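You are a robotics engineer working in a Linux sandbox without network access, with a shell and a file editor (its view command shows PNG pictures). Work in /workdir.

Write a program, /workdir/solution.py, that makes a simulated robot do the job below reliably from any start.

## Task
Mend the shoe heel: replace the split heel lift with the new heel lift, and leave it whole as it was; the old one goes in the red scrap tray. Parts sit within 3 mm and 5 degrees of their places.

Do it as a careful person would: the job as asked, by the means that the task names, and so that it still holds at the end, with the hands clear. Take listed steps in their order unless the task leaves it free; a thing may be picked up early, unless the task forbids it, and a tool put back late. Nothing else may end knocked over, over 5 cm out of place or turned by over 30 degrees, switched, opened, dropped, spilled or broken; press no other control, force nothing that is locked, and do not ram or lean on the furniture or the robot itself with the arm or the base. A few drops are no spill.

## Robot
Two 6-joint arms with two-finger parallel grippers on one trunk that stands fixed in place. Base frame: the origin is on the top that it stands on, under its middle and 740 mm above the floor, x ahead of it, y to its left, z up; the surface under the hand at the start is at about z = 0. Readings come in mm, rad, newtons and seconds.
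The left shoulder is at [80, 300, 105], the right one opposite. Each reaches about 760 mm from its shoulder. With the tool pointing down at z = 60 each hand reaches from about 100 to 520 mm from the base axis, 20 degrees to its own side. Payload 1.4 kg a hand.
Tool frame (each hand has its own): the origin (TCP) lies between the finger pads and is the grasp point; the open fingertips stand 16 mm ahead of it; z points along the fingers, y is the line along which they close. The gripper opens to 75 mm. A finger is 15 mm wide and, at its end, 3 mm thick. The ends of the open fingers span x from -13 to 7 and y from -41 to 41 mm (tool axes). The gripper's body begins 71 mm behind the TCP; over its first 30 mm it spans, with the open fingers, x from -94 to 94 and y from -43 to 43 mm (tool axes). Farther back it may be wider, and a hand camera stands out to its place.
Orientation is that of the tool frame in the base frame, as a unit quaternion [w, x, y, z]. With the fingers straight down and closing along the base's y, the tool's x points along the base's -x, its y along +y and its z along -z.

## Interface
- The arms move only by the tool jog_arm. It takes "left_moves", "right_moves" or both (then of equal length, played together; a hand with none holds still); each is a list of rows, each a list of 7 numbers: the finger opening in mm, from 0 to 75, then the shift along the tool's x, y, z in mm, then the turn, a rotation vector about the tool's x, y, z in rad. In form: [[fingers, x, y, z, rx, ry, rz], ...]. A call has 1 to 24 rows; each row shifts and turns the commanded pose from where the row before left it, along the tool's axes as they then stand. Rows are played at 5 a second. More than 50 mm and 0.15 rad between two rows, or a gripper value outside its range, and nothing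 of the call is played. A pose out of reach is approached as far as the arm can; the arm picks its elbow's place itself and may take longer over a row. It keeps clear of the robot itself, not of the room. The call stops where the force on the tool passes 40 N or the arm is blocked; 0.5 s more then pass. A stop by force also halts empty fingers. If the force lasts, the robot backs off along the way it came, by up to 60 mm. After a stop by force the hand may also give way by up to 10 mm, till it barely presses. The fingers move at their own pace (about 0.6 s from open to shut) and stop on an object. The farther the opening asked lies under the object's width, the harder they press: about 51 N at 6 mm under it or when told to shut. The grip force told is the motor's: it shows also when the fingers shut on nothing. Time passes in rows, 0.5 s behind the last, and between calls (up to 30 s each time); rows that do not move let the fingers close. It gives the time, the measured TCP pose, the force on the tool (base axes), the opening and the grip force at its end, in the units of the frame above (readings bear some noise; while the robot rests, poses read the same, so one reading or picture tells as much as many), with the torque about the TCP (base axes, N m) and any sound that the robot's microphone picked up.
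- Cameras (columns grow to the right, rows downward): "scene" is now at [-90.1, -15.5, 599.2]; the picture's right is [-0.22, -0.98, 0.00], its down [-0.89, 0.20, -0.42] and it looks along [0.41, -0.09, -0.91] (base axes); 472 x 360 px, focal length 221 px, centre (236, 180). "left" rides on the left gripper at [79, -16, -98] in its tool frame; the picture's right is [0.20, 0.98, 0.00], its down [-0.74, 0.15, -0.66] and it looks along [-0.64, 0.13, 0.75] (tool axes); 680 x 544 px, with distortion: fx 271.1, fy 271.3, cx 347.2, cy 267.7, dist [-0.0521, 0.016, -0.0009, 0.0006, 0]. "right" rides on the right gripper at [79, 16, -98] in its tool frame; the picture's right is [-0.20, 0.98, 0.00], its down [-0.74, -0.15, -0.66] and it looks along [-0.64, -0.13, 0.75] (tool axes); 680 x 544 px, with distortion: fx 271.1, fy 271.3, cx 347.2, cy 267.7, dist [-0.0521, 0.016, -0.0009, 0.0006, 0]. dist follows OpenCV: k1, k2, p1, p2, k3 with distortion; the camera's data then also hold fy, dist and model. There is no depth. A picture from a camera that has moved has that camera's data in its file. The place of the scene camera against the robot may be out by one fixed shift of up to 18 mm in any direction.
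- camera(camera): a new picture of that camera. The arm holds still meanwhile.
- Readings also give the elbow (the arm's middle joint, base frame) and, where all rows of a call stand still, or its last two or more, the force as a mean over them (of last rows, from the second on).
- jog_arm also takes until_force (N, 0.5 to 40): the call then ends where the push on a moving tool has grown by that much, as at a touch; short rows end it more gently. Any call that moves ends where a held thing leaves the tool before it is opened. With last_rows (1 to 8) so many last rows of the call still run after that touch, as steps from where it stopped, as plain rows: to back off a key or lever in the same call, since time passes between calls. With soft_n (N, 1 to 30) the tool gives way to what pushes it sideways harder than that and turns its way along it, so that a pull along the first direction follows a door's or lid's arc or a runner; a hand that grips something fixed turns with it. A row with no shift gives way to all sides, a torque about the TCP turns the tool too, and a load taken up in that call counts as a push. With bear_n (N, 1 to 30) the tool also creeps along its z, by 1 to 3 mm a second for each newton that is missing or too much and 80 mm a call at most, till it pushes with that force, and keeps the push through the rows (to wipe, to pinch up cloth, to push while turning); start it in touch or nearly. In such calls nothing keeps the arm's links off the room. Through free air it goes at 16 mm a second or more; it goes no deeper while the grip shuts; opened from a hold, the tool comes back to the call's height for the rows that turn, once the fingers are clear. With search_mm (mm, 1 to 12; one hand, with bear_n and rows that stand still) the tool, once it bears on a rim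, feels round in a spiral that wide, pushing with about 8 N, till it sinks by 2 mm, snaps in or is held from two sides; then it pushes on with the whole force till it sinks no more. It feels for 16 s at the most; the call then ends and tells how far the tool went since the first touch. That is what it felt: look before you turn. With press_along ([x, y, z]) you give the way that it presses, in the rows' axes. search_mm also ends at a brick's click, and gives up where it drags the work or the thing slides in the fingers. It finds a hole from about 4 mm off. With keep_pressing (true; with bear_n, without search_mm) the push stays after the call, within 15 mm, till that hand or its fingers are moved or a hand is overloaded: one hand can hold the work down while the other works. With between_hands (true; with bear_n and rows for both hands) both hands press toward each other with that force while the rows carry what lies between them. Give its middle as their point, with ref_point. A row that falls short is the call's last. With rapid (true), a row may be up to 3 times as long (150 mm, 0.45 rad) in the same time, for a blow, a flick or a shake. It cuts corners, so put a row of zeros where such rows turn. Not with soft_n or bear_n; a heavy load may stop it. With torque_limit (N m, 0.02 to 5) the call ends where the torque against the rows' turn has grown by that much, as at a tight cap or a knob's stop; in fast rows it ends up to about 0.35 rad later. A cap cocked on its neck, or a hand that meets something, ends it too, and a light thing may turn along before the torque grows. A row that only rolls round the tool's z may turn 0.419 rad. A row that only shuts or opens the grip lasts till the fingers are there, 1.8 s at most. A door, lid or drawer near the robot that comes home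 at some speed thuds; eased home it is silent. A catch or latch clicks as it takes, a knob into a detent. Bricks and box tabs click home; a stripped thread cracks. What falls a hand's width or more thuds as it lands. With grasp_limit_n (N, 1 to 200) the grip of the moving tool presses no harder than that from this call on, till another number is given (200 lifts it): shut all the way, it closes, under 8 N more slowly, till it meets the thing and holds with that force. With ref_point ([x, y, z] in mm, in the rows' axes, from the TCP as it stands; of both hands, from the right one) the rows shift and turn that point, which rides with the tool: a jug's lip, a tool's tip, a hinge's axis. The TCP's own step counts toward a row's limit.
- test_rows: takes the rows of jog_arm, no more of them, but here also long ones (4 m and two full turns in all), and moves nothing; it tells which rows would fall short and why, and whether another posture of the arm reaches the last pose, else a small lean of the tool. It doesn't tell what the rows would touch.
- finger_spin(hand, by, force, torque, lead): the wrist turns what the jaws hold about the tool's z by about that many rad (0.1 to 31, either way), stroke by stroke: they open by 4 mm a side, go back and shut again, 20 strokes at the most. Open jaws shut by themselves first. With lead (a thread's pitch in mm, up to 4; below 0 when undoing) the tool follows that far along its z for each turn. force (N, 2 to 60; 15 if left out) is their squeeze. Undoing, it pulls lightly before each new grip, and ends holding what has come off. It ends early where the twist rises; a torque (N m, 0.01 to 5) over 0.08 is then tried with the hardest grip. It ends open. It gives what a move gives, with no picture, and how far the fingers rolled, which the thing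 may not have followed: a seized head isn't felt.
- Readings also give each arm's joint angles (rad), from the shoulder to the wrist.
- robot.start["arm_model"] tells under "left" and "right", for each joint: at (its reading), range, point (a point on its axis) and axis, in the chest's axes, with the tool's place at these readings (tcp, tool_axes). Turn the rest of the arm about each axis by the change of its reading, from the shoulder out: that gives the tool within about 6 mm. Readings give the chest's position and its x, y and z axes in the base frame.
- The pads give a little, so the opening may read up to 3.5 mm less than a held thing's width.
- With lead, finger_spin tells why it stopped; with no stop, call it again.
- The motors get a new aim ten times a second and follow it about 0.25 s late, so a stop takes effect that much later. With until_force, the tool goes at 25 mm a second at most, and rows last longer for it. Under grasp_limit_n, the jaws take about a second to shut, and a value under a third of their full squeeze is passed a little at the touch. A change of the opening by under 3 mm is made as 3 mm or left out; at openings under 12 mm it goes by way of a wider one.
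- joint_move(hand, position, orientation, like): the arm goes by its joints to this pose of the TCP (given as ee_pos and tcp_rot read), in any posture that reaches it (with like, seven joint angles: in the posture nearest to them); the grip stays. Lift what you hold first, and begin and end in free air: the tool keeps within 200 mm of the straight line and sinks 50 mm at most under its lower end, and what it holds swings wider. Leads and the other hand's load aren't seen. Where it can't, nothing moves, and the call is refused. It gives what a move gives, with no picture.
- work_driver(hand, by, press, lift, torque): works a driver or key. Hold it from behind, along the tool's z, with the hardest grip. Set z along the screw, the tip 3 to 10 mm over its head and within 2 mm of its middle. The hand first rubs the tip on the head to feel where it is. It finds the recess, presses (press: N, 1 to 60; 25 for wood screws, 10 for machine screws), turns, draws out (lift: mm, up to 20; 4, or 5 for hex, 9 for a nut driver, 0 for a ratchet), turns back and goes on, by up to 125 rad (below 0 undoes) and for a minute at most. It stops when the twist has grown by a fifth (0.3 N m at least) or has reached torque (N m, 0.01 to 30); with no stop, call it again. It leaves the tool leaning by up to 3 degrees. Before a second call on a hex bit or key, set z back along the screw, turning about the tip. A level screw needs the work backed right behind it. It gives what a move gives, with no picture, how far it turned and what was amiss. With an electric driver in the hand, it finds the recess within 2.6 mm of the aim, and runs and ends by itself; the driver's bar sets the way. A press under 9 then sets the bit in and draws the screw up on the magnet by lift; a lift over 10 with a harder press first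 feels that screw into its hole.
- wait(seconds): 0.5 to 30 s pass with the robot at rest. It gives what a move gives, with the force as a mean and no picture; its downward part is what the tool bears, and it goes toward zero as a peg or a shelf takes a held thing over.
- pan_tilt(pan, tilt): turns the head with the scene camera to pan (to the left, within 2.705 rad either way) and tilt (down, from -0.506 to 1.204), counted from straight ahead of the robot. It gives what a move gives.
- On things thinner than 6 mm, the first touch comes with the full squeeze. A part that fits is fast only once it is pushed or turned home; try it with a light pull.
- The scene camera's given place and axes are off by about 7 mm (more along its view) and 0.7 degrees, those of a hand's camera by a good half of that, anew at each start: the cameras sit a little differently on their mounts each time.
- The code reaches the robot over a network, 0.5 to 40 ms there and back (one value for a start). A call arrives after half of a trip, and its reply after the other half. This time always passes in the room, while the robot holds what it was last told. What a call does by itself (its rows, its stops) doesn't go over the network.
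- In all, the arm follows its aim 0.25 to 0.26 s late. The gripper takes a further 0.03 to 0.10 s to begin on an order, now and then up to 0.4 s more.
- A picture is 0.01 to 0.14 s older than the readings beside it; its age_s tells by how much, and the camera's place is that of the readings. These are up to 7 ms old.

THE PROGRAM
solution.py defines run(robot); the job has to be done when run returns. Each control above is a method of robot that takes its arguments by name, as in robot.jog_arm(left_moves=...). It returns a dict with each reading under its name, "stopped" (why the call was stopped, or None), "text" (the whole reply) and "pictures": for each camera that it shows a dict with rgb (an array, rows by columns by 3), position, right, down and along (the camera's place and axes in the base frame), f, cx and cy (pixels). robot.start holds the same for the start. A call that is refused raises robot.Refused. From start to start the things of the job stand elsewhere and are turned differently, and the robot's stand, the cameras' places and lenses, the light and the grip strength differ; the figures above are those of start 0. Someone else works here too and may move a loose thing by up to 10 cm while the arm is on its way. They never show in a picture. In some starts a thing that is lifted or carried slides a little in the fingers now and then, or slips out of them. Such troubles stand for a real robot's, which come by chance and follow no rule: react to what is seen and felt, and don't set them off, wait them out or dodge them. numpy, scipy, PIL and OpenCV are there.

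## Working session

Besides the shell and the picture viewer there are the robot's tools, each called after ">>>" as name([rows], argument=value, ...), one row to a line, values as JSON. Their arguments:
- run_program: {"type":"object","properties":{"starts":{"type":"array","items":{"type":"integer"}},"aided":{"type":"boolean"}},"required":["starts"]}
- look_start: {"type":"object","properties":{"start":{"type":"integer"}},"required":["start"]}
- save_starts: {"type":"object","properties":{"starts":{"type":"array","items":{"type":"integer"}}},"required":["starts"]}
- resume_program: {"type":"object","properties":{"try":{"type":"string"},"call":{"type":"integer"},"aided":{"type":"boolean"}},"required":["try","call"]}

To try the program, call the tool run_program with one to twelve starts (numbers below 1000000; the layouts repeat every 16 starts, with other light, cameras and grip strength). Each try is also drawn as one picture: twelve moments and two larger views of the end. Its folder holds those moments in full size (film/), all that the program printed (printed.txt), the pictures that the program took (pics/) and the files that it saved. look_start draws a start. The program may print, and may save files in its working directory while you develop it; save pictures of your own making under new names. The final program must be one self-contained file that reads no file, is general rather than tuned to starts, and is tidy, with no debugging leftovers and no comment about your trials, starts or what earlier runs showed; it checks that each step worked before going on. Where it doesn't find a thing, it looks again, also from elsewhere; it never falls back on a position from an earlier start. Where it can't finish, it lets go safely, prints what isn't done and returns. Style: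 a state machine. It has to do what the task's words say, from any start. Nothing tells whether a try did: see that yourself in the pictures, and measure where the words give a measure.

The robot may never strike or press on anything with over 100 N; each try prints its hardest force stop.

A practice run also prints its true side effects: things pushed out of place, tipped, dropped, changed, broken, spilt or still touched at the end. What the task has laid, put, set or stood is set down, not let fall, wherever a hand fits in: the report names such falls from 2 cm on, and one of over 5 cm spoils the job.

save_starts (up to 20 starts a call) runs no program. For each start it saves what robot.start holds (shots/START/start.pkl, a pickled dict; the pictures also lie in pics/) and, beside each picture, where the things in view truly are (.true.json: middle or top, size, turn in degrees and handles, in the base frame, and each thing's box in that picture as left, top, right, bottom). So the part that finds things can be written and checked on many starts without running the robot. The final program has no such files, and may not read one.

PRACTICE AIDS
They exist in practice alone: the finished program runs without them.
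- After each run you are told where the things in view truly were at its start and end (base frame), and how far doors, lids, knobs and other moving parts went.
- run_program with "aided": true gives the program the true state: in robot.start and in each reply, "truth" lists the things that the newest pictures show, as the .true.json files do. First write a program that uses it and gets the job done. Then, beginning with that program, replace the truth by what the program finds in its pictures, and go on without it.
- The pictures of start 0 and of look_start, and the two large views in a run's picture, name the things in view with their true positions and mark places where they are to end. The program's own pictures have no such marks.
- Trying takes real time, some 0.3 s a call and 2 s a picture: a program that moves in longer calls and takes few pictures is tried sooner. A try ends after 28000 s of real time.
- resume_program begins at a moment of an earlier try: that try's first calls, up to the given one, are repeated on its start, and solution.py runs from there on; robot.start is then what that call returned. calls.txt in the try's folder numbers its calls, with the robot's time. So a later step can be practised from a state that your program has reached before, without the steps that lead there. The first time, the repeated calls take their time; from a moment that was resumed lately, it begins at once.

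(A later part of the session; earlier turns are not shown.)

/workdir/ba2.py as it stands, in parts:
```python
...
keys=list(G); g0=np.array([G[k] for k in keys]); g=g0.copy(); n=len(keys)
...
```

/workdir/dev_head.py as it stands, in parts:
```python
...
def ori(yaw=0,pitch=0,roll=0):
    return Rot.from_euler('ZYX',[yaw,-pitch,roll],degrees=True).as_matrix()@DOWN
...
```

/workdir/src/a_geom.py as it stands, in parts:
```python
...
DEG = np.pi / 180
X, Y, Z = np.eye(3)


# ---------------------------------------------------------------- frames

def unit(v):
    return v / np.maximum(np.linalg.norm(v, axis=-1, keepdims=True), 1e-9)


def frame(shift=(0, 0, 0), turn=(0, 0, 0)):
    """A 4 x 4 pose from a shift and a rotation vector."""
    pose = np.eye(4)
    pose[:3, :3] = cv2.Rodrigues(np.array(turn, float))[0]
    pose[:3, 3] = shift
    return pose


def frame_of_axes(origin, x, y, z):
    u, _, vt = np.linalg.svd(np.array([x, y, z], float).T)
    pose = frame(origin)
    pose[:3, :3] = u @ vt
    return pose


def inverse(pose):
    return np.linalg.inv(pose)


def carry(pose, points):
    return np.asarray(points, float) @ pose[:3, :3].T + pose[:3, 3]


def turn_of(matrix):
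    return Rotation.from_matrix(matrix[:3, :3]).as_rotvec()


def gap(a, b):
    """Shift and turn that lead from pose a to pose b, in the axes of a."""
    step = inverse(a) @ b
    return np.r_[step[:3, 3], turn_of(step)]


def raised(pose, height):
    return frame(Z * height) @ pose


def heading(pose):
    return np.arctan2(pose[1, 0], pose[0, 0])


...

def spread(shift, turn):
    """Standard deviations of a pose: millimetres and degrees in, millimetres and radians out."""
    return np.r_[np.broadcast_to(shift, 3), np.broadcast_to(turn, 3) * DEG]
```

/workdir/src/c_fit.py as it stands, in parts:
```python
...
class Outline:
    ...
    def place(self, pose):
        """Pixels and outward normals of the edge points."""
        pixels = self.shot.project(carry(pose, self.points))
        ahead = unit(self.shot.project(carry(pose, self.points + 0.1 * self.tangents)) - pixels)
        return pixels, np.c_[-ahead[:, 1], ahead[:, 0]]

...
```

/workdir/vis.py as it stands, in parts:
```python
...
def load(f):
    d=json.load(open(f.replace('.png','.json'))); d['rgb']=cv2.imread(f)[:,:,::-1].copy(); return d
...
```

```bash
cd /workdir; cat src/c_fit.py; cat dev_head.py; cat vis.py
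```

```text
# ---------------------------------------------------------------- fitting outlines to pictures

Fit = namedtuple('Fit', 'pose score matched count doubt')


class Shot:
    """A picture with its lens, the camera's pose as read, and its colour gradients."""

    def __init__(self, picture):
        self.rgb = cv2.GaussianBlur(np.asarray(picture['rgb'], np.float32), (0, 0), 0.7)
        self.height, self.width = self.rgb.shape[:2]
        self.focal = np.array([picture['f'], picture.get('fy', picture['f'])], float)
        self.centre = np.array([picture['cx'], picture['cy']], float)
        self.dist = np.array(picture.get('dist', np.zeros(5)), float)
        self.pose = frame_of_axes(*(picture[key] for key in ('position', 'right', 'down', 'along')))
        light = cv2.GaussianBlur(self.rgb.mean(axis=2), (0, 0), 5)[..., None] + 25
        self.slopes = [cv2.Sobel(self.rgb, -1, *order) / (8 * light) for order in ((1, 0), (0, 1))]
        self.covered = np.zeros((self.height, self.width), np.uint8)

    def project(self, points):
        """Pixels of points given in the camera's frame."""
        flat = np.clip(points[..., :2] / np.maximum(points[..., 2:], 1.0), -3, 3)
        k1, k2, p1, p2, k3 = self.dist
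        x, y = flat[..., 0], flat[..., 1]
        r = x * x + y * y
        gain = 1 + r * (k1 + r * (k2 + r * k3))
        bent = np.stack([x * gain + 2 * p1 * x * y + p2 * (r + 2 * x * x),
                         y * gain + 2 * p2 * x * y + p1 * (r + 2 * y * y)], axis=-1)
        return np.where(points[..., 2:] > 1.0, bent * self.focal + self.centre, -1000.0)

    def is_open(self, pixels, border=3):
        """Which pixels lie in the picture and are not covered by the gripper."""
        size = np.array([self.width, self.height])
        inside = ((pixels >= border) & (pixels < size - border)).all(axis=-1)
        at = np.clip(np.round(pixels), 0, size - 1).astype(int)
        return inside & (self.covered[at[..., 1], at[..., 0]] == 0)

    def colours(self, pixels):
        return sample(self.rgb, pixels)

    def edge_strength(self, pixels, normals, steps):
        """How clearly an edge with the given normal and colour step shows at rows of pixels."""
        du, dv = (sample(slope, pixels) for slope in self.slopes)
        nu, nv = normals[:, None, :1], normals[:, None, 1:]
        across, along = du * nu + dv * nv, dv * nu - du * nv
        signed = np.einsum('nkc,nc->nk', across, steps)
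        strength = np.where(steps.any(axis=1)[:, None], signed, np.linalg.norm(across, axis=2))
        return np.maximum(strength - 0.5 * np.linalg.norm(along, axis=2), 0)


def sample(image, pixels):
    where = np.asarray(pixels, np.float32)
    rows = where.reshape(len(where), -1, 2)
    values = cv2.remap(image, rows, None, cv2.INTER_LINEAR, borderMode=cv2.BORDER_REPLICATE)
    return values.reshape(where.shape[:-1] + image.shape[2:])


def clarity(strength):
    return strength ** 2 / (strength ** 2 + 0.03 ** 2)


def behind(eye, points, solid):
    """Which points a convex solid, given by its planes, hides from the eye."""
    start = solid[:, :3] @ eye - solid[:, 3] + 0.4
    rate = (points - eye) @ solid[:, :3].T
    crossing = -start / np.where(np.abs(rate) < 1e-9, 1e-9, rate)
    enters = np.where(rate < 0, crossing, 0).max(axis=1)
    leaves = np.where(rate >= 0, crossing, 1).min(axis=1)
    return enters < np.minimum(leaves, 1)


class Outline:
    """The edges of a model that a picture can show when the model is near a given pose."""

    def __init__(self, shot, model, pose):
        self.shot = shot
        eye = inverse(pose)[:3, 3]
        edges, solids = model(eye)
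        outward = unit(np.cross(edges[:, 0:3] - eye, edges[:, 3:6]))
        edges[:, 0:3] += outward * edges[:, 9:10]
        self.keep = shot.is_open(shot.project(carry(pose, edges[:, 0:3])))
        for solid in solids:
            self.keep &= ~behind(eye, edges[:, 0:3], solid)
        edges = edges[self.keep]
        self.points, self.tangents, self.steps = edges[:, 0:3], edges[:, 3:6], edges[:, 6:9]

    def place(self, pose):
        """Pixels and outward normals of the edge points."""
        pixels = self.shot.project(carry(pose, self.points))
        ahead = unit(self.shot.project(carry(pose, self.points + 0.1 * self.tangents)) - pixels)
        return pixels, np.c_[-ahead[:, 1], ahead[:, 0]]

    def motion(self, pose, pixels):
        """How the pixels move with a small shift and turn of the model."""
        moves = [np.broadcast_to(axis, self.points.shape) for axis in (X, Y, Z)]
        moves += [np.cross(axis, self.points) for axis in (X, Y, Z)]
        moved = self.shot.project(carry(pose, self.points + 1e-4 * np.array(moves)))
        return (moved - pixels).transpose(1, 2, 0) / 1e-4

    def clarities(self, pose):
        pixels, normals = self.place(pose)
        near = pixels[:, None] + np.array([-0.5, 0, 0.5])[:, None] * normals[:, None]
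        return clarity(self.shot.edge_strength(near, normals, self.steps).max(axis=1))

    def offsets(self, pixels, normals, reach):
        """Distance along each normal to the best edge in reach, and how clear that edge is."""
        away = np.arange(-reach - 0.5, reach + 0.6, 0.5)
        line = pixels[:, None] + away[:, None] * normals[:, None]
        strength = self.shot.edge_strength(line, normals, self.steps)
        left, middle, right = strength[:, :-2], strength[:, 1:-1], strength[:, 2:]
        peaks = np.where((middle > left) & (middle >= right), middle, 0)
        best = (np.sqrt(peaks) * np.exp(-(away[1:-1] / reach) ** 2)).argmax(axis=1)
        pick = np.arange(len(best)), best
        curve = np.minimum(left[pick] - 2 * middle[pick] + right[pick], -1e-9)
        fine = np.clip(0.25 * (left[pick] - right[pick]) / curve, -0.25, 0.25)
        return away[1:-1][best] + fine, clarity(peaks[pick])

    def likely_starts(self, guess, sigma, reach, count):
        """Poses that put the outline on the best matching shifts in the picture."""
        pixels, normals = self.place(guess)
        line = np.arange(-reach, reach + 1, 1.5)
        shifts = np.stack(np.meshgrid(line, line), axis=-1).reshape(-1, 2)
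        strength = self.shot.edge_strength(pixels[:, None] + shifts, normals, self.steps)
        votes = cv2.GaussianBlur(clarity(strength).mean(axis=0).reshape(len(line), -1), (0, 0), 0.8)
        peaks = np.where(votes == cv2.dilate(votes, np.ones((3, 3))), votes, 0).ravel()
        motion = self.motion(guess, pixels).reshape(-1, 6)
        solver = np.linalg.solve(motion.T @ motion + np.diag(sigma ** -2.0), motion.T)
        steps = [solver @ np.tile(shifts[i], len(pixels)) for i in np.argsort(-peaks)[:count]]
        return [guess @ frame(step[:3], step[3:]) for step in steps]

    def refine(self, pose, guess, sigma, reaches):
        """Pull the outline onto the picture's edges; gives the pose and its standard deviations."""
        prior = np.diag(sigma ** -2.0)
        for reach in reaches:
            pixels, normals = self.place(pose)
            offset, clear = self.offsets(pixels, normals, reach)
            motion = np.einsum('nd,ndk->nk', normals, self.motion(pose, pixels))
            step, scale = np.zeros(6), 0.3 * reach
            for _ in range(3):
                weight = clear / (scale ** 2 + (offset - motion @ step) ** 2) / 3
                firmness = motion.T @ (motion * weight[:, None]) + prior
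                step = np.linalg.solve(firmness, motion.T @ (weight * offset) - prior @ gap(guess, pose))
            pose = pose @ frame(step[:3], step[3:])
        return pose, np.sqrt(np.diag(np.linalg.inv(firmness)))


def fit_model(shot, model, guess, sigma, reach, tries=8):
    """The model's pose in the camera's frame near a guess, or None if too little of it is in view."""
    outline = Outline(shot, model, guess)
    if len(outline.points) < 20:
        return None
    starts = [guess] + outline.likely_starts(guess, sigma, reach, 3)
    outline = Outline(shot, model, starts[1])
    if len(outline.points) < 20:
        return None

    def merit(pose):
        return outline.clarities(pose).sum() - 0.7 * np.sum((gap(guess, pose) / sigma) ** 2)

    best = max((outline.refine(start, guess, sigma, (7, 5, 3, 2))[0] for start in starts), key=merit)
    dice = np.random.default_rng(0)
    for _ in range(tries):
        step = dice.normal(size=6) * np.minimum(sigma, spread(2.5, 3.0))
        other = outline.refine(best @ frame(step[:3], step[3:]), guess, sigma, (7, 5, 3, 2))[0]
        best = max(best, other, key=merit)
    outline = Outline(shot, model, best)
    if len(outline.points) < 20:
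        return None
    pose, doubt = outline.refine(best, guess, sigma, (2, 1.5, 1.5))
    clear = outline.clarities(pose)
    return Fit(pose, clear.mean(), np.mean(clear > 0.4), len(clear), doubt)


import numpy as np, cv2, pickle
from scipy.spatial.transform import Rotation as Rot
np.set_printoptions(precision=2, suppress=True, linewidth=160)
DOWN=np.array([[-1.,0,0],[0,1,0],[0,0,-1]])
def qR(q): return Rot.from_quat([q[1],q[2],q[3],q[0]]).as_matrix()
def Rq(R):
    q=Rot.from_matrix(R).as_quat(); return [q[3],q[0],q[1],q[2]]
def ori(yaw=0,pitch=0,roll=0):
    return Rot.from_euler('ZYX',[yaw,-pitch,roll],degrees=True).as_matrix()@DOWN
class Arm:
    def __init__(s,robot,hand):
        s.r=robot; s.h=hand; s.last=robot.start; s.p,s.R=s.pose(); s.g=75
    def pose(s): return np.array(s.last[s.h+'_ee_pos']),qR(s.last[s.h+'_tcp_rot'])
    def rows(s,p,R,step=40,astep=.13,g=None):
        p=np.array(p,float); rv=Rot.from_matrix(s.R.T@R).as_rotvec()
        n=int(max(1,np.ceil(np.linalg.norm(p-s.p)/step),np.ceil(np.linalg.norm(rv)/astep)))
        out=[];Rc=s.R
        for i in range(n):
            out.append([s.g if g is None else g,*(Rc.T@(p-s.p)/n),*(rv/n)]); Rc=Rc@Rot.from_rotvec(rv/n).as_matrix()
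        return [[float(v) for v in r] for r in out]
    def go(s,p,R=None,step=40,g=None,**kw):
        R=s.R if R is None else R
        if g is not None: s.g=g
        rows=s.rows(p,R,step)
        for i in range(0,len(rows),24):
            s.last=s.r.jog_arm(**{s.h+'_moves':rows[i:i+24]},**kw)
        s.p=np.array(p,float); s.R=R
        pm,Rm=s.pose()
        print(s.h,'go',s.p,'err',pm-s.p,np.degrees(Rot.from_matrix(Rm@R.T).as_rotvec()),'F',s.last[s.h+'_ft_force'],'open',s.last[s.h+'_opening'],s.last[s.h+'_grasp_force'],s.last['stopped'],'t',s.last['time'],list(s.last.get('pictures',{})))
        return s.last
def hori(pitch=20,yaw=-90): return ori(yaw,pitch)
class Kin:
    def __init__(s,start,hand):
        m=start['arm_model'][hand]; k=[i for i,a in enumerate(m['axis']) if np.linalg.norm(a)>.5]
        s.k=k
        s.at=np.array(m['at'])[k]; s.lim=np.array(m['range'])[k]; s.pt=np.array(m['point'])[k]+start['chest position']
        s.ax=np.array(m['axis'])[k]; s.ax/=np.linalg.norm(s.ax,axis=1)[:,None]
        s.tcp=np.array(m['tcp'])+start['chest position']; s.R=Rot.from_matrix(np.array(m['tool_axes']).T).as_matrix()
    def fk(s,q):
        R=np.eye(3);t=np.zeros(3);A=[];P=[]
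        for a,p,d in zip(s.ax,s.pt,q-s.at):
            A.append(R@a);P.append(R@p+t)
            Q=cv2.Rodrigues(a*d)[0]; t=t+R@(p-Q@p); R=R@Q
        return R@s.tcp+t,R@s.R,np.array(A),np.array(P)
    def ik(s,p,R,q=None):
        q=s.at.copy() if q is None else q.copy()
        for i in range(60):
            pc,Rc,A,P=s.fk(q)
            e=np.r_[p-pc,200*cv2.Rodrigues(R@Rc.T)[0].ravel()]
            if np.abs(e).max()<.01: break
            J=np.vstack([np.cross(A,pc-P).T,200*A.T])
            d=np.linalg.solve(J.T@J+25*np.eye(6),J.T@e); q+=d*min(1,.4/np.abs(d).max())
        m=np.minimum(q-s.lim[:,0],s.lim[:,1]-q)
        return q,(m.min() if np.abs(e).max()<.5 else -9)
class Arm2(Arm):
    def __init__(s,robot,hand):
        super().__init__(robot,hand); s.K=Kin(robot.start,hand); s.band=np.array([.008,.014,.014,.01,.008,.01])
    def q(s): return s.K.ik(*s.pose(),np.array(s.last[s.h+'_joint angles'])[s.K.k])[0]
    def jm(s,p,R):
        s.last=s.r.joint_move(hand=s.h,position=list(map(float,p)),orientation=[float(v) for v in Rq(R)])
        s.p=np.array(p,float);s.R=R
    def fine(s,p,R,n=5,tol=.5):
        p=np.array(p,float); qt,m=s.K.ik(p,R,s.q())
        for i in range(n):
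            q=s.q(); e=qt-q
            sg=np.sign(e)*(np.abs(e)>[.001,.001,.001,.004,.004,.004])
            qc=qt+sg*s.band
            s.jm(*s.K.fk(qc)[:2])
            q2=s.q(); pm,Rm=s.pose()
            print('  fine',pm-p,np.degrees(Rot.from_matrix(Rm@R.T).as_rotvec()),'e0',e*1e3,'lag',(qc-q2)*1e3)
            s.band=np.where(sg!=0,np.clip(s.band+.7*sg*(qt-q2),.002,.04),s.band)
            if np.abs(pm-p).max()<tol: break
    def grip(s,g,**kw):
        s.g=g; s.last=s.r.jog_arm(**{s.h+'_moves':[[g,0,0,0,0,0,0]]*2},**kw)
        print('grip',s.last[s.h+'_opening'],s.last[s.h+'_grasp_force'],s.pose()[0],s.last[s.h+'_ft_force'])
    def cam(s): return s.r.camera(camera=s.h)
def tr(r):
    for t in r.get('truth',[]):
        if 'heel' in t['name']: print('   T',t['name'],t['centre'],t['yaw'],t['tilt'],t['foot_top_z'])
import numpy as np, cv2, json
from scipy.spatial.transform import Rotation as Rot
np.set_printoptions(precision=2, suppress=True, linewidth=160)
def load(f):
    d=json.load(open(f.replace('.png','.json'))); d['rgb']=cv2.imread(f)[:,:,::-1].copy(); return d
def KD(d): return np.array([[d['f'],0,d['cx']],[0,d.get('fy',d['f']),d['cy']],[0,0,1.]]),np.array(d.get('dist',[0,0,0,0,0.]),float)
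def pose(d): return np.array(d['position'],float),Rot.from_matrix(np.array([d['right'],d['down'],d['along']]).T).as_matrix()
def proj(d,P,pr=None):
    p,R=pose(d) if pr is None else pr; K,D=KD(d)
    return cv2.projectPoints(((np.asarray(P,float)-p)@R).reshape(-1,1,3),np.zeros(3),np.zeros(3),K,D)[0].reshape(-1,2)
def dshape(L,W,n=24):
    a=np.linspace(np.pi/2,3*np.pi/2,n); r=W/2
    return np.vstack([[L/2,r],np.c_[-L/2+r+r*np.cos(a),r*np.sin(a)],[L/2,-r],[L/2,r]])
def place(xy,c,yaw,z):
    a=np.radians(yaw); Q=np.array([[np.cos(a),-np.sin(a)],[np.sin(a),np.cos(a)]])
    return np.c_[xy@Q.T+np.array(c[:2]),np.full(len(xy),z)]
def zoom(d,box,s,lines=(),pts=(),gamma=1):
    x0,y0,x1,y1=box
    im=cv2.resize(d['rgb'][y0:y1,x0:x1],None,fx=s,fy=s,interpolation=cv2.INTER_CUBIC)
    im=(255*(im/255.)**gamma).astype(np.uint8)
    for l,c in lines: cv2.polylines(im,[np.round(((l-[x0,y0]+.5)*s-.5)*16).astype(np.int32)],False,c,1,cv2.LINE_AA,4)
    for l,c in pts:
        for q in l: cv2.circle(im,tuple(np.round(((q-[x0,y0]+.5)*s-.5)*16).astype(int)),24,c,-1,cv2.LINE_AA,4)
    return im
def save(im,f='tmp/m.png'): cv2.imwrite(f,im[:,:,::-1])
def ray(d,uv,pr=None):
    p,R=pose(d) if pr is None else pr; K,D=KD(d)
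    n=cv2.undistortPoints(np.array(uv,float).reshape(-1,1,2),K,D).reshape(-1,2)
    return p,np.c_[n,np.ones(len(n))]@R.T
def onz(d,uv,z,pr=None):
    p,v=ray(d,uv,pr); return p+v*((z-p[2])/v[:,2])[:,None]
```

```bash
cd /workdir; cat ba3.py; cat ba2.py; cat shots/0/pics/000_scene.true.json; cat shots/0/pics/000_scene.json; python3 -c "
import pickle
s=pickle.load(open('shots/0/start.pkl','rb'))
print(s.keys()); print(s['arm_model']); print(s['text'])
"
```

```text
import glob, pickle, sys
for f in ('a_geom','b_model','c_fit'): exec(open(f'src/{f}.py').read())
import vis
np.set_printoptions(precision=2,suppress=True,linewidth=150)
M={'left':frame([78.6,-16.4,-98.1],[-0.5994, -0.4875, 1.304]),'right':frame([78.6,16.4,-98.1],[-0.5146, -0.6329, 1.6899])}
V0=np.array([[[6,26,-51],[6,8,-12],[5,2,16],[5,0,16],[-6,0,16],[-25,0,-30]],[[5,25,-46],[6,6,-12],[5,2,16],[5,0,16],[-6,0,16],[-30,0,-30]]],float)
N=[12,8,2,3,14]
def edges(V,hand,w):
    out=[]
    for sg,v in zip((-1,1),V):
        s=sg*(1 if hand=='left' else -1)
        p=(v+[0,w/2,0])*[1,s,1]
        for k,(a,b) in enumerate(zip(p[:-1],p[1:])):
            if k>2 and w<45: continue
            t=(np.arange(N[k])+.7)/(N[k]+.4); T=unit(b-a)*s
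            out.append(np.c_[a+t[:,None]*(b-a),np.tile(np.r_[T,DARK_INSIDE,0],(N[k],1))])
    return np.vstack(out)
D=[]
for s in range(16):
    for h in M: D.append((Shot(vis.load(f'shots/{s}/pics/000_{h}.png')),h,75,(s,h)))
for s in (0,9):
    for h in M:
        for f,w in zip(sorted(glob.glob(f'runs/009_start{s}/pics/*{h}.png'))[1:5],(75,50,25,0)): D.append((Shot(vis.load(f)),h,w,(s,h)))
ids=sorted(set(d[3] for d in D)); V=V0.copy(); n=V.size
sg=np.full(V.shape,3.); sg[:,3:,1]=.3; sg[:,2:5,2]=1.5; sg=sg.ravel()
for rnd in range(4):
    T={}
    for s,h,w,i in D:
        if w==75:
            f=fit_model(s,lambda e:(edges(V,h,75),[]),inverse(M[h]),spread(4,.4),20); T[i]=f.pose
    for reach in (4,3,2,1.5):
        Q=[]
        for s,h,w,i in D:
            o=Outline(s,lambda e:(edges(V,h,w),[]),T[i]); px,nr=o.place(T[i]); off,cl=o.offsets(px,nr,reach); Q.append((px+off[:,None]*nr,nr,np.sqrt(cl)))
        def res(v):
            out=[];pr=[]
            P={i:inverse(inverse(T[i])@frame(v[n+6*k:n+6*k+3],v[n+6*k+3:n+6*k+6]/100)) for k,i in enumerate(ids)}
            for (s,h,w,i),(q,nr,wt) in zip(D,Q): out.append(((s.project(carry(P[i],edges(v[:n].reshape(V.shape),h,w)[:,:3]))-q)*nr).sum(1)*wt)
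            for i in ids: pr.append(gap(M[i[1]],inverse(P[i]))/spread([2,2,3],.3))
            return np.concatenate(out+pr+[(v[:n]-V0.ravel())/sg])
        v=np.r_[V.ravel(),np.zeros(6*len(ids))]; r0=res(v); J=np.zeros((len(r0),len(v)))
        own=np.r_[np.concatenate([[ids.index(d[3])]*len(q[0]) for d,q in zip(D,Q)]),np.repeat(range(len(ids)),6),[-1]*n]; m=len(r0)-n-6*len(ids)
        for j in range(n): u=v.copy();u[j]+=1e-4;J[:,j]=(res(u)-r0)/1e-4
        for j in range(6):
            u=v.copy();u[n+j::6]+=1e-4;c=(res(u)-r0)/1e-4
            for k in range(len(ids)): J[own==k,n+6*k+j]=c[own==k]
        d=np.zeros(len(v))
        for it in range(6):
            w=1/((.25*reach)**2+(r0+J@d)**2)/2; w[m:]=1; d=-np.linalg.solve(J.T@(J*w[:,None]),J.T@(w*r0))
        V=V+d[:n].reshape(V.shape)
        T={i:inverse(inverse(T[i])@frame(d[n+6*k:n+6*k+3],d[n+6*k+3:n+6*k+6]/100)) for k,i in enumerate(ids)}
    print(np.median(np.abs(r0[:m])))
print(V.round(1).tolist())
E=np.array([gap(M[i[1]],inverse(T[i]))/spread(1,1) for i in ids]); print(E.mean(0),E.std(0)); print(E[:6])
ims=[]
for k in (0,3,12,33):
    s,h,w,i=D[k]; o=Outline(s,lambda e:(edges(V,h,w),[]),T[i]);px=o.place(T[i])[0];c=o.clarities(T[i])>.4
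    ims.append(vis.zoom({'rgb':s.rgb.astype(np.uint8)},(110,195,590,400),2,pts=[(px[c],(0,255,0)),(px[~c],(255,0,255))],gamma=.7))
vis.save(np.vstack([np.hstack(ims[:2]),np.hstack(ims[2:])]))
import glob, pickle, sys
for f in ('a_geom','b_model','c_fit'): exec(open(f'src/{f}.py').read())
import vis
from scipy.optimize import least_squares
from scipy.sparse import lil_matrix
def prep(f):
    d=vis.load(f); s=Shot(d); s.d=d; s.name=f
    for p in [[(268,210),(120,340),(150,544),(300,544),(240,400)],[(415,238),(395,420),(400,544),(545,544),(540,405)],[(120,378),(540,378),(540,544),(120,544)]]:
        p=np.array(p)
        if 'right' in f: p[:,0]=690-p[:,0]
        cv2.fillPoly(s.covered,[p],1)
    s.covered=cv2.dilate(s.covered,np.ones((7,7)))
    return s
W=frame([250,68,102],[0,0,-90*DEG])
A=[SPLIT,SOUND,TIP]
D=[(prep(f'runs/008_start0/pics/{n}.png'),0) for n in ['084_left','087_left','089_left','091_left','093_left','095_left','098_left','100_left','102_left','106_right','108_right','110_right','112_right']]
D+=[(prep(f'runs/008_start0/pics/{n}.png'),1) for n in ['055_left','057_left','060_left']]+[(prep('runs/007_start0/pics/049_left.png'),1)]
D+=[(prep(f'runs/007_start0/pics/{n}_left.png'),3) for n in ['011','019']]+[(prep('runs/004_start0/pics/004_left.png'),3)]+[(prep(f'runs/003_start0/pics/{n}_left.png'),3) for n in ['011','013']]
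keys=list(G); g0=np.array([G[k] for k in keys]); g=g0.copy(); n=len(keys)
sg=np.array([.02 if k in('W1','L1') else .3 if k in ('L2','W2','L3','W3','H3','tz') else 4 for k in keys])
import time
for rnd in range(3):
    t=time.time()
    F=[fit_model(s,stand_model(A[:k]),inverse(s.pose)@W,spread(6,2.5),24) for s,k in D]
    print('fit time',(time.time()-t)/len(D))
    T=[f.pose for f in F]
    for reach in (3,2,1.5):
        M=[]
        for (s,k),P in zip(D,T):
            o=Outline(s,stand_model(A[:k]),P); px,nr=o.place(P); off,cl=o.offsets(px,nr,reach); M.append((o.keep,px+off[:,None]*nr,nr,np.sqrt(cl),inverse(P)[:3,3]))
        def res(v):
            G.update(zip(keys,v[:n])); out=[]
            for i,((s,k),P,(keep,q,nr,w,e)) in enumerate(zip(D,T,M)):
                x=v[n+6*i:n+6*i+6]; P=P@frame(x[:3],x[3:]/100)
                E=stand_model(A[:k],eye0=e)(e)[0]
                if len(E)!=len(keep): out.append(np.zeros(len(q))); continue
                E=E[keep]; pts=E[:,:3]+unit(np.cross(E[:,:3]-e,E[:,3:6]))*E[:,9:]
                out.append(((s.project(carry(P,pts))-q)*nr).sum(1)*w)
            return np.concatenate(out)
        v=np.r_[g,np.zeros(6*len(D))]; r0=res(v); J=np.zeros((len(r0),len(v))); cnt=np.cumsum([0]+[len(m[1]) for m in M])
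        for j in range(n):
            u=v.copy();u[j]+=1e-5;J[:,j]=(res(u)-r0)/1e-5
        for j in range(6):
            u=v.copy();u[n+j::6]+=1e-5;c=(res(u)-r0)/1e-5
            for i in range(len(D)): J[cnt[i]:cnt[i+1],n+6*i+j]=c[cnt[i]:cnt[i+1]]
        pr=np.r_[1/sg**2,np.full(6*len(D),1/100)]; d=np.zeros(len(v))
        for it in range(6):
            w=1/((.25*reach)**2+(r0+J@d)**2)/3; H=J.T@(J*w[:,None])+np.diag(pr); d=-np.linalg.solve(H,J.T@(w*r0)+pr*np.r_[g-g0,np.zeros(6*len(D))])
        g=g+d[:n]; G.update(zip(keys,g)); T=[P@frame(d[n+6*i:n+6*i+3],d[n+6*i+3:n+6*i+6]/100) for i,P in enumerate(T)]
    print(np.median(np.abs(r0)).round(3),{k:round(float(x),2) for k,x in G.items()})
ims=[]
for (s,k),P,f in zip(D,T,F):
    e=gap(W,s.pose@P); print(s.name[-22:],e[:3],e[3:]/DEG,round(f.score,2),round(f.matched,2),f.count,f.doubt[:3],f.doubt[3:]/DEG)
for i in (1,4,5,10,14,18):
    s,k=D[i];o=Outline(s,stand_model(A[:k]),T[i]);px=o.place(T[i])[0];c=o.clarities(T[i])>.4;ims.append(vis.zoom(s.d,(240,30,460,250),3,pts=[(px[c],(0,255,0)),(px[~c],(255,0,255))],gamma=.7)[::-1,::-1])
vis.save(np.vstack([np.hstack(ims[:3]),np.hstack(ims[3:])]))
{"time_s": 0.0, "things": [{"name": "new heel lift", "centre": [407.0, 247.0, 6.0], "size": [58.0, 58.0, 12.0], "yaw": 49.0, "tilt": 0, "foot_top_z": [0.0, 12.0], "box": [106, 125, 129, 144]}, {"name": "sound heel lift", "centre": [250.0, 71.0, 120.0], "size": [57.0, 56.0, 12.0], "yaw": -90.0, "tilt": 0, "foot_top_z": [114.0, 126.0], "box": [158, 134, 182, 157]}, {"name": "rubber heel tip", "centre": [250.0, 70.0, 132.0], "size": [56.0, 54.0, 11.0], "yaw": -90.0, "tilt": 0, "foot_top_z": [127.0, 138.0], "box": [156, 132, 181, 154]}, {"name": "split heel lift", "centre": [250.0, 71.0, 108.0], "size": [58.0, 58.0, 12.0], "yaw": -90.0,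 "tilt": 0, "foot_top_z": [102.0, 114.0], "box": [159, 137, 183, 159]}, {"name": "red scrap tray", "top": [320.0, -300.0, 4.0], "size": [124.0, 114.0], "yaw": -90.0}, {"name": "red scrap tray", "centre": [320.0, -300.0, 15.0], "size": [140.0, 130.0, 30.0], "yaw": -90.0, "tilt": 0, "foot_top_z": [0.0, 30.0], "box": [263, 104, 316, 146]}, {"name": "narrow heel lift", "centre": [312.0, 350.0, 22.0], "size": [53.0, 48.0, 12.0], "yaw": 0.0, "tilt": 0, "foot_top_z": [16.0, 28.0], "box": [72, 155, 91, 174]}, {"name": "lift board", "centre": [310.0, 300.0, 8.0], "size": [200.0, 90.0, 16.0], "yaw": -90.0, "tilt": 0, "foot_top_z": [0.0, 16.0], "box": [66, 146, 137, 185]}, {"name": "leaflet", "centre": [608.0, 265.0, 133.0], "size": [420.0, 193.0, 265.0], "yaw": -88.0, "tilt": 0, "foot_top_z": [0.0, 265.0], "box": [3, 0, 176, 125]}, {"name": "mended loafer", "centre": [578.0, -387.0, 44.0], "size": [265.0, 92.0, 87.0], "yaw": -82.0, "tilt": 0, "foot_top_z": [0.0, 87.0], "box": [256, 51, 321, 83]}, {"name": "mended loafer", "centre": [682.0, -373.0, 44.0], "size": [265.0, 92.0, 87.0], "yaw": -82.0, "tilt": 0, "foot_top_z": [0.0, 87.0], "box": [245, 30, 308, 65]}]}{"position": [-90.1, -15.5, 599.2], "right": [-0.2164, -0.9763, 0.0], "down": [-0.8857, 0.1963, -0.4206], "along": [0.4107, -0.091, -0.9072], "f": 221.0, "cx": 236.0, "cy": 180.0, "age_s": 0.035}dict_keys(['stopped', 'text', 'time', 'left_ee_pos', 'left_tcp_rot', 'left_ft_force', 'left_ft_torque', 'left_opening', 'left_grasp_force', 'left_joint angles', 'left_elbow', 'right_ee_pos', 'right_tcp_rot', 'right_ft_force', 'right_ft_torque', 'right_opening', 'right_grasp_force', 'right_joint angles', 'right_elbow', 'chest position', 'chest axes', 'head pan, tilt', 'pictures', 'arm_model'])
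{'left': {'at': [0.01204, 0.43337, 0.0, 1.33291, 1.3741, 1.55107, 0.01763], 'range': [[-2.58309, 3.01942], [-1.53589, 2.05949], [0.0, 0.0], [0.03491, 3.05433], [-1.53589, 1.53589], [0.03491, 3.10669], [-2.05949, 2.05949]], 'point': [[60.0, 300.0, -40.9], [80.0, 299.7, 0.0], [80.0, 299.7, 0.0], [190.8, 298.4, 239.6], [442.8, 295.4, 250.9], [482.4, 294.9, 176.9], [442.9, 294.7, 141.6]], 'axis': [[0.0, 0.0, -1.0], [0.012, 0.9999, 0.0], [0.0, 0.0, 0.0], [0.012, 0.9999, 0.0], [0.012, 0.9999, 0.0], [0.9999, -0.012, 0.0013], [-0.001, 0.0198, 0.9998]], 'slides': [False, False, False, False, False, False, False], 'tcp': [399.1, 291.9, 10.6], 'tool_axes': [[-1.0, -0.0056, -0.0009], [-0.0056, 0.9998, -0.0198], [0.001, -0.0198, -0.9998]]}, 'right': {'at': [0.0096, 0.44628, 0.0, 1.28927, 1.41476, 1.54863, 0.0185], 'range': [[-2.58309, 3.01942], [-1.53589, 2.05949], [0.0, 0.0], [0.03491, 3.05433], [-1.53589, 1.53589], [0.03491, 3.10669], [-2.05949, 2.05949]], 'point': [[60.0, -300.0, -40.9], [80.0, -299.8, 0.0], [80.0, -299.8, 0.0], [193.9, -298.7, 238.2], [445.4, -296.3, 257.2], [484.3, -295.9, 182.9], [444.5, -295.5, 147.9]], 'axis': [[0.0, 0.0, 1.0], [-0.0096, 1.0, 0.0], [0.0, 0.0, 0.0], [-0.0096, 1.0, 0.0], [-0.0096, 1.0, 0.0], [-0.9999, -0.0096, 0.0087], [-0.0089, 0.022, -0.9997]], 'slides': [False, False, False, False, False, False, False], 'tcp': [399.3, -292.3, 17.4], 'tool_axes': [[-0.9999, 0.0088, 0.0091], [0.009, 0.9997, 0.022], [-0.0089, 0.022, -0.9997]]}}
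time: 0.0
left_ee_pos: [399.0, 291.8, 115.5]
left_tcp_rot: [0.001, -0.003, 1.0, -0.01]
left_ft_force: [-0.4, 0.2, 0.2]
left_ft_torque: [-0.02, 0.01, -0.03]
left_opening: 74.9
left_grasp_force: 0.0
left_joint angles: [0.012, 0.433, 0.0, 1.333, 1.374, 1.552, 0.017]
left_elbow: [191.0, 297.9, 345.0]
right_ee_pos: [399.3, -292.4, 122.3]
right_tcp_rot: [-0.004, 0.004, 1.0, 0.011]
right_ft_force: [-0.3, -0.2, 0.1]
right_ft_torque: [0.01, 0.01, -0.03]
right_opening: 74.9
right_grasp_force: 0.1
right_joint angles: [0.009, 0.447, 0.0, 1.29, 1.415, 1.548, 0.019]
right_elbow: [194.0, -298.9, 343.1]
chest position: [-0.1, 0.2, 105.0]
chest axes: [[1.0, 0.0, 0.0], [0.0, 1.0, 0.0], [0.0, 0.0, 1.0]]
head pan, tilt: [-0.218, 1.136]
```

View /workdir/start0/pics/000_scene.png

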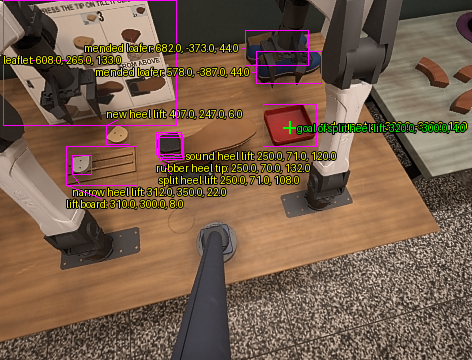

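```bash
cd /workdir; cp src/b_model.py tmp/b_model_old.py
cat > src/d_arm.py <<'EOF'
# ---------------------------------------------------------------- the arms

class Trouble(Exception):
    """A step did not work out."""


class Chain:
    """The six joints of one arm."""

    def __init__(self, start, hand):
        model = start['arm_model'][hand]
        chest = frame_of_axes(start['chest position'], *start['chest axes'])
        self.used = [k for k, axis in enumerate(model['axis']) if np.any(axis)]
        self.home = np.array(model['at'])[self.used]
        self.limits = np.array(model['range'])[self.used]
        self.points = carry(chest, model['point'])[self.used]
        self.axes = unit(np.array(model['axis'])[self.used]) @ chest[:3, :3].T
        self.tool = chest @ frame_of_axes(model['tcp'], *model['tool_axes'])
        self.foot = self.points[0] * [1, 1, 0]

    def forward(self, joints):
        """The tool's pose, and how it shifts and turns with each joint."""
        pose, axes, points = np.eye(4), [], []
        for axis, point, angle in zip(self.axes, self.points, joints - self.home):
            axes.append(pose[:3, :3] @ axis)
            points.append(carry(pose, point))
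            link = frame(turn=axis * angle)
            link[:3, 3] = point - link[:3, :3] @ point
            pose = pose @ link
        pose = pose @ self.tool
        return pose, np.vstack([np.cross(axes, pose[:3, 3] - np.array(points)).T, np.array(axes).T])

    def pose(self, joints):
        return self.forward(joints)[0]

    def bearing(self, place):
        return np.arctan2(place[1] - self.foot[1], place[0] - self.foot[0])

    def seed(self, goal):
        """The usual posture, swung toward a goal and rolled to its heading."""
        joints = self.home.copy()
        joints[0] += (self.bearing(goal[:3, 3]) - self.bearing(self.tool[:3, 3])) * self.axes[0, 2]
        pose, rates = self.forward(joints)
        joints[5] += wrapped(heading(goal) - heading(pose)) * np.sign(rates[5, 5])
        return joints

    def solve(self, goal, joints=None, margin=0.04):
        """Joint angles for a pose that keep a margin from their limits, or None."""
        joints = self.seed(goal) if joints is None else joints
        weight = np.repeat([1.0, 200.0], 3)
        for _ in range(25):
            pose, rates = self.forward(joints)
            error = weight * np.r_[goal[:3, 3] - pose[:3, 3], turn_of(goal @ inverse(pose))]
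            if np.abs(error).max() < 0.01:
                inside = (joints > self.limits[:, 0] + margin) & (joints < self.limits[:, 1] - margin)
                return joints if inside.all() else None
            rates *= weight[:, None]
            step = np.linalg.solve(rates.T @ rates + 25 * np.eye(6), rates.T @ error)
            joints = joints + step * min(1, 0.4 / np.abs(step).max())
        return None


class Arm:
    """One arm, with what is known of its joints' offsets and of how far friction lets them trail."""

    def __init__(self, robot, hand):
        self.robot, self.hand = robot, hand
        self.chain = Chain(robot.start, hand)
        self.offset = np.zeros(6)
        self.lag = np.outer([-1, 1], [0.006, 0.02, 0.02, 0.022, 0.016, 0.015])
        self.fingers = WIDE
        self.aim = None
        self.take(robot.start)

    def take(self, reply):
        self.reply = reply
        w, x, y, z = self.reading('tcp_rot')
        self.read = frame(self.reading('ee_pos'), Rotation.from_quat([x, y, z, w]).as_rotvec())
        angles = self.reading('joint angles')[self.chain.used]
        exact = self.chain.solve(self.read, angles, -1)
        self.motors = angles if exact is None else exact
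        return reply

    def reading(self, name):
        return np.array(self.reply[f'{self.hand}_{name}'], float)

    @property
    def joints(self):
        return self.motors + self.offset

    @property
    def tool(self):
        return self.chain.pose(self.joints)

    def trim(self, seen, height):
        """Correct the joints' offsets by a thing that is seen at a pose but lies level at a known height."""
        tool, rates = self.chain.forward(self.joints)
        rise = rates[2] + np.cross(rates[3:].T, seen[:3, 3] - tool[:3, 3])[:, 2]
        rates = np.vstack([rise, rates[3:5]]) / np.array([[1.5], [0.3 * DEG], [0.3 * DEG]])
        error = np.r_[height - seen[2, 3], np.cross(seen[:3, 2], Z)[:2]] / [1.5, 0.3 * DEG, 0.3 * DEG]
        firmness = np.diag((np.array([1, 0.7, 1, 2, 2, 1]) * DEG) ** -2)
        self.offset = self.offset + np.linalg.solve(rates.T @ rates + firmness, rates.T @ error)

    def relax(self):
        """Aim the motors at where they are: ends any push and makes the commanded pose known."""
        aim = self.chain.pose(self.motors + self.lag.mean(axis=0))
        x, y, z, w = Rotation.from_matrix(aim[:3, :3]).as_quat()
        self.take(self.robot.joint_move(hand=self.hand, position=aim[:3, 3].tolist(),
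                                        orientation=[float(w), float(x), float(y), float(z)],
                                        like=self.reading('joint angles').tolist()))
        self.aim = aim

    def jog(self, steps, **options):
        rows = [[float(self.fingers), *map(float, step)] for step in steps]
        return self.take(self.robot.jog_arm(**{f'{self.hand}_moves': rows}, **options))

    def command(self, postures, stride=40.0, **options):
        """Lead the motors' aim through postures; tells whether it got to the end."""
        if self.aim is None:
            self.relax()
        steps = []
        for posture in postures:
            start = self.chain.solve(self.aim, self.motors, -1)
            ends = [self.chain.pose(start + share * (posture - start)) for share in np.linspace(0, 1, 9)]
            longest = max(size(gap(a, b), stride, 0.14) for a, b in zip(ends, ends[1:]))
            for share in np.linspace(0, 1, int(8.4 * longest) + 2)[1:]:
                pose = self.chain.pose(start + share * (posture - start))
                steps.append(gap(self.aim, pose))
                self.aim = pose
        for first in range(0, len(steps), 24):
            reply = self.jog(steps[first:first + 24], **options)
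            if reply['stopped'] or 'short' in reply['text'] or 'reach' in reply['text']:
                self.aim = None
                return False
        return True

    def follow(self, postures, stride=40.0, learn=True, **options):
        """Go through postures, aiming each joint ahead by as much as it trails."""
        aims, last = [], self.joints
        for posture in postures:
            way = np.sign(posture - last) * (np.abs(posture - last) > DEAD_STEP)
            lead = self.lag.mean(axis=0) + way * (self.lag[1] - self.lag[0]) / 2 - self.offset
            if np.abs(posture - last).max() > 0.03:
                aims.append(last + (posture - last) * 0.03 / np.abs(posture - last).max() + lead)
            aims.append(posture + lead)
            last = posture
        arrived = self.command(aims, stride, **options)
        if arrived and learn:
            for side, moved in enumerate((way < 0, way > 0)):
                self.lag[side, moved] += 0.7 * (last - self.joints)[moved]
            self.lag = np.clip(self.lag, [[-0.05], [-0.01]], [[0.01], [0.05]])
        return arrived

    def line(self, goal, stride=15.0):
        """Postures along the straight way to a pose."""
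        start, joints, postures = self.tool, self.joints, []
        step = gap(start, goal)
        for share in np.linspace(0, 1, int(size(step, stride, 0.1)) + 2)[1:]:
            joints = self.chain.solve(start @ frame(share * step[:3], share * step[3:]), joints, 0.0)
            if joints is None:
                raise Trouble(f'the {self.hand} hand cannot reach')
            postures.append(joints)
        return postures

    def glide(self, goal, stride=15.0, **options):
        return self.follow(self.line(goal, stride), stride + 15, **options)

    def settle(self, goal, within=1.0, tries=4):
        """Glide to a pose and correct until the readings agree with it."""
        for _ in range(tries):
            if size(gap(self.tool, goal), within, 1.5 * DEG * within) < 1 or not self.glide(goal):
                break
        return size(gap(self.tool, goal), within, 1.5 * DEG * within) < 1

    def grip(self, opening):
        self.fingers = opening
        self.jog(np.zeros((2, 6)))
EOF
python3 - <<'EOF'
s=open('/workdir/src/a_geom.py').read()
s=s.replace('''def raised(pose''','''def size(step, shift, turn):
    """How long a step is, counted in the given shift or turn."""
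    return max(np.linalg.norm(step[:3]) / shift, np.linalg.norm(step[3:]) / turn)


def wrapped(angle):
    return (angle + np.pi) % (2 * np.pi) - np.pi


def raised(pose''')
s=s.replace('''X, Y, Z = np.eye(3)
''','''X, Y, Z = np.eye(3)
WIDE = 75.0
DEAD_STEP = np.array([0.001, 0.001, 0.001, 0.002, 0.002, 0.004])
''')
s=s.replace('''def spread(''','''def pointing_down(place, way, pitch=0.0):
    """A tool pose with the fingers down, leaning forward by pitch; its camera is at the back."""
    return frame(place, Z * way) @ frame(turn=Y * (np.pi - pitch))


def spread(''')
open('/workdir/src/a_geom.py','w').write(s)
EOF
cat > tmp/t.py <<'EOF'
import pickle,time
for f in ('a_geom','d_arm'): exec(open(f'src/{f}.py').read())
np.set_printoptions(precision=3,suppress=True,linewidth=150)
class R: start=pickle.load(open('shots/0/start.pkl','rb'))
for h in ('left','right'):
    a=Arm(R,h); print(a.motors,a.reading('joint angles'))
    t=time.time()
    for p,w,pi in (((250,71,160),-90,15),((250,71,160),90,15),((200,0,160),0,20)):
        print(a.chain.solve(pointing_down(p,w*DEG,pi*DEG)))
    print(time.time()-t)
print(pointing_down((0,0,0),0,20*DEG))
import dev_head; print(dev_head.ori(0,20))
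EOF
PYTHONPATH=. python3 tmp/t.py; cat runs/008_start0/calls.txt | head -20; grep -n -i "reach\|short" runs/00*/printed.txt | head
```

```text
1 1.1 s joint_move
2 2.3 s joint_move
3 3.4 s joint_move
4 4.4 s joint_move
5 5.2 s joint_move
6 6.0 s joint_move
7 6.7 s joint_move
8 7.5 s joint_move
9 8.2 s joint_move
10 8.2 s camera
11 8.3 s camera
12 9.1 s joint_move
13 9.9 s joint_move
14 10.6 s joint_move
15 11.4 s joint_move
16 12.1 s joint_move
17 12.2 s camera
18 12.2 s camera
19 13.8 s jog_arm
20 13.9 s camera
runs/003_start0/printed.txt:11:left hand out of reach, approached as far as the arm can: row 2 (row 2: joint 4 at its end (1 is at the shoulder); short by 18.0 mm and 0.0 rad)
runs/004_start0/printed.txt:146:{'stopped': None, 'text': 'left hand would fall short: row 1 (row 1: joint 4 at its end (1 is at the shoulder); short by 19.0 mm and 0.0 rad; no clear posture reaches the last pose from here; it does with the tool turned by [0.0, -0.244, 0.105] rad about the base axes)', 'left hand would fall short': 'row 1 (row 1: joint 4 at its end (1 is at the shoulder); short by 19.0 mm and 0.0 rad; no clear posture reaches the last pose from here; it does with the tool turned by [0.0, -0.244, 0.105] rad about the base axes)', 'truth': [{'name': 'new heel lift', 'centre': [407.0, 247.0, 6.0], 'size': [58.0, 58.0, 12.0], 'yaw': 49.0, 'tilt': 0, 'foot_top_z': [0.0, 12.0]}, {'name': 'sound heel lift', 'centre': [250.0, 71.0, 120.0], 'size': [57.0, 56.0, 12.0], 'yaw': -90.0, 'tilt': 0, 'foot_top_z': [114.0, 126.0]}, {'name': 'rubber heel tip', 'centre': [250.0, 70.0, 132.0], 'size': [56.0, 54.0, 11.0], 'yaw': -90.0, 'tilt': 0, 'foot_top_z': [127.0, 138.0]}, {'name': 'split heel lift', 'centre': [250.0, 71.0, 108.0], 'size': [58.0, 58.0, 12.0], 'yaw': -90.0, 'tilt': 0, 'foot_top_z':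 [102.0, 114.0]}, {'name': 'red scrap tray', 'top': [320.0, -300.0, 4.0], 'size': [124.0, 114.0], 'yaw': -90.0}, {'name': 'red scrap tray', 'centre': [320.0, -300.0, 15.0], 'size': [140.0, 130.0, 30.0], 'yaw': -90.0, 'tilt': 0, 'foot_top_z': [0.0, 30.0]}, {'name': 'mended loafer', 'centre': [578.0, -387.0, 44.0], 'size': [265.0, 92.0, 87.0], 'yaw': -82.0, 'tilt': 0, 'foot_top_z': [0.0, 87.0]}, {'name': 'lift board', 'centre': [310.0, 300.0, 8.0], 'size': [200.0, 90.0, 16.0], 'yaw': -90.0, 'tilt': 0, 'foot_top_z': [0.0, 16.0]}, {'name': 'mended loafer', 'centre': [682.0, -373.0, 44.0], 'size': [265.0, 92.0, 87.0], 'yaw': -82.0, 'tilt': 0, 'foot_top_z': [0.0, 87.0]}, {'name': 'narrow heel lift', 'centre': [312.0, 350.0, 22.0], 'size': [53.0, 48.0, 12.0], 'yaw': 0.0, 'tilt': 0, 'foot_top_z': [16.0, 28.0]}, {'name': 'leaflet', 'centre': [608.0, 265.0, 133.0], 'size': [420.0, 193.0, 265.0], 'yaw': -88.0, 'tilt': 0, 'foot_top_z': [0.0, 265.0]}], 'pictures': {}}
runs/005_start0/printed.txt:65:left hand would fall short: row 1 (row 1: joint 4 at its end (1 is at the shoulder); short by 217.0 mm and 0.0 rad; no clear posture reaches the last pose from here)Traceback (most recent call last):
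  File "/workdir/tmp/t.py", line 2, in <module>
    for f in ('a_geom','d_arm'): exec(open(f'src/{f}.py').read())
                                 ~~~~^^^^^^^^^^^^^^^^^^^^^^^^^^^^
  File "<string>", line 3, in <module>
ModuleNotFoundError: No module named 'cv2'
```

```bash
cd /workdir; echo $PYTHONPATH; python3 - < tmp/t.py; grep -n -B12 -A6 "out of reach" runs/003_start0/printed.txt | cut -c1-220
```

```text
[0.013 0.432 1.335 1.372 1.551 0.019] [0.012 0.433 0.    1.333 1.374 1.552 0.017]
[ 0.877  0.048  1.621  1.27   1.405 -0.677]
None
[1.178 0.174 1.479 1.35  1.892 1.155]
0.0033197402954101562
[0.009 0.446 1.29  1.413 1.549 0.017] [0.009 0.447 0.    1.29  1.415 1.548 0.019]
None
[ 1.097  0.549  0.965  1.393  1.452 -0.46 ]
[1.177 0.173 1.481 1.349 1.892 1.154]
0.004052162170410156
[[-0.94   0.     0.342  0.   ]
 [ 0.     1.     0.     0.   ]
 [-0.342  0.    -0.94   0.   ]
 [ 0.     0.     0.     1.   ]]
[[-0.94  0.    0.34]
 [ 0.    1.    0.  ]
 [-0.34  0.   -0.94]]
1-left go [400. 290. 200.] err [ -0.3   0.5 -47.4] [-1.03 -1.26  0.11] F [-3.3, 0.7, -1.4] open 74.9 0.0 None t 1.1 []
2-time: 1.1
3-left_ee_pos: [399.7, 290.5, 152.6]
4-left_tcp_rot: [0.011, -0.001, 1.0, -0.009]
5-left_ft_force: [-3.3, 0.7, -1.4]
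6-left_ft_torque: [-0.01, -0.06, -0.02]
7-left_opening: 74.9
8-left_grasp_force: 0.0
9-left_joint angles: [0.016, 0.435, 0.0, 1.18, 1.506, 1.552, 0.019]
10-left_elbow: [191.0, 297.9, 345.0]
11:left hand out of reach, approached as far as the arm can: row 2 (row 2: joint 4 at its end (1 is at the shoulder); short by 18.0 mm and 0.0 rad)
12-right_ee_pos: [399.5, -292.0, 122.2]
13-right_tcp_rot: [-0.004, 0.004, 1.0, 0.011]
14-right_ft_force: [-0.2, -0.3, 0.2]
15-right_ft_torque: [-0.01, 0.0, 0.01]
16-right_opening: 74.9
17-right_grasp_force: 0.2
```

```bash
cd /workdir; cat > tmp/collect.py <<'EOF'


import json
np.set_printoptions(precision=1, suppress=True, linewidth=170)
def polar(arm, r, a, z, pitch):
    return pointing_down(arm.chain.foot + [r*np.cos(a), r*np.sin(a), z], a, pitch)
def best(arm, place, way, pitches):
    for p in pitches:
        q = arm.chain.solve(pointing_down(place, way, p*DEG))
        if q is not None: return q
def show(arm, tag, q):
    print(tag, arm.hand, 'err', (arm.tool-arm.chain.pose(q))[:3,3], 'lag', (arm.lag*1e3).round().tolist(), 'F', arm.reading('ft_force'), arm.reply['stopped'], arm.reply['time'], [k for k in arm.reply if 'reach' in k or 'short' in k])
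def run(robot):
    T = {}
    def note(r):
        for t in r.get('truth', []):
            if 'centre' in t: T[t['name']] = t
    note(robot.start)
    arms = {h: Arm(robot, h) for h in ('left', 'right')}
    rest = {}
    for h, s in (('left', 1), ('right', -1)):
        a = arms[h]
        b = a.chain.bearing(a.tool[:3, 3])
        rest[h] = a.chain.solve(polar(a, 210, s*80*DEG, 185, 10*DEG))
        a.follow([a.chain.solve(polar(a, 210, b, 185, 10*DEG)), rest[h]]); show(a, 'rest', rest[h])
    for pan in (0.45, -0.45):
        robot.pan_tilt(pan=pan, tilt=1.15); note(robot.camera(camera='scene'))
    json.dump(T, open('truth0.json', 'w'))
    L, R = arms['left'], arms['right']
    n = np.array(T['new heel lift']['centre']); h = np.array(T['split heel lift']['centre']); t = np.array(T['red scrap tray']['centre'])
    b = L.chain.bearing(n); z = 185 if np.linalg.norm(n[:2]-h[:2]) < 140 else 130
    r = max(np.linalg.norm(n[:2]-L.chain.foot[:2]), 190)
    q = best(L, [*polar(L, r, b, 0, 0)[:2, 3], z], b, (0, 5, 10, 15, 20))
    up = L.chain.solve(polar(L, 210, b, 185, 10*DEG))
    L.follow([up, q]); show(L, 'new', q); r = robot.camera(camera='left'); note(r)
    json.dump(T, open('truth1.json', 'w'))
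    q = best(L, [h[0], h[1]-4, 185], -90*DEG, (15, 20))
    L.follow([up, L.chain.solve(polar(L, 210, L.chain.bearing(h), 195, 10*DEG)), q]); show(L, 'heel', q); robot.camera(camera='left')
    for i in range(2): L.follow([q]); show(L, 'again', q)
    L.follow([up, rest['left']])
    b = R.chain.bearing(t)
    q = best(R, [t[0], t[1], 140], b, (10, 15, 20))
    R.follow([q]); show(R, 'tray', q); note(robot.camera(camera='right'))
    q = best(R, [h[0], h[1]-15, 180], 90*DEG, (15, 20, 25, 30))
    R.follow([R.chain.solve(polar(R, 250, R.chain.bearing(h), 215, 20*DEG)), q]); show(R, 'heel', q); robot.camera(camera='right')
    json.dump(T, open('truth2.json', 'w'))
EOF
sed -i "s/if reply\['stopped'\] or 'short' in reply\['text'\] or 'reach' in reply\['text'\]:/if reply['stopped'] or 'out of reach' in reply['text']:/" src/d_arm.py
cat src/a_geom.py src/d_arm.py tmp/collect.py > solution.py
```

```text
(no output)
```

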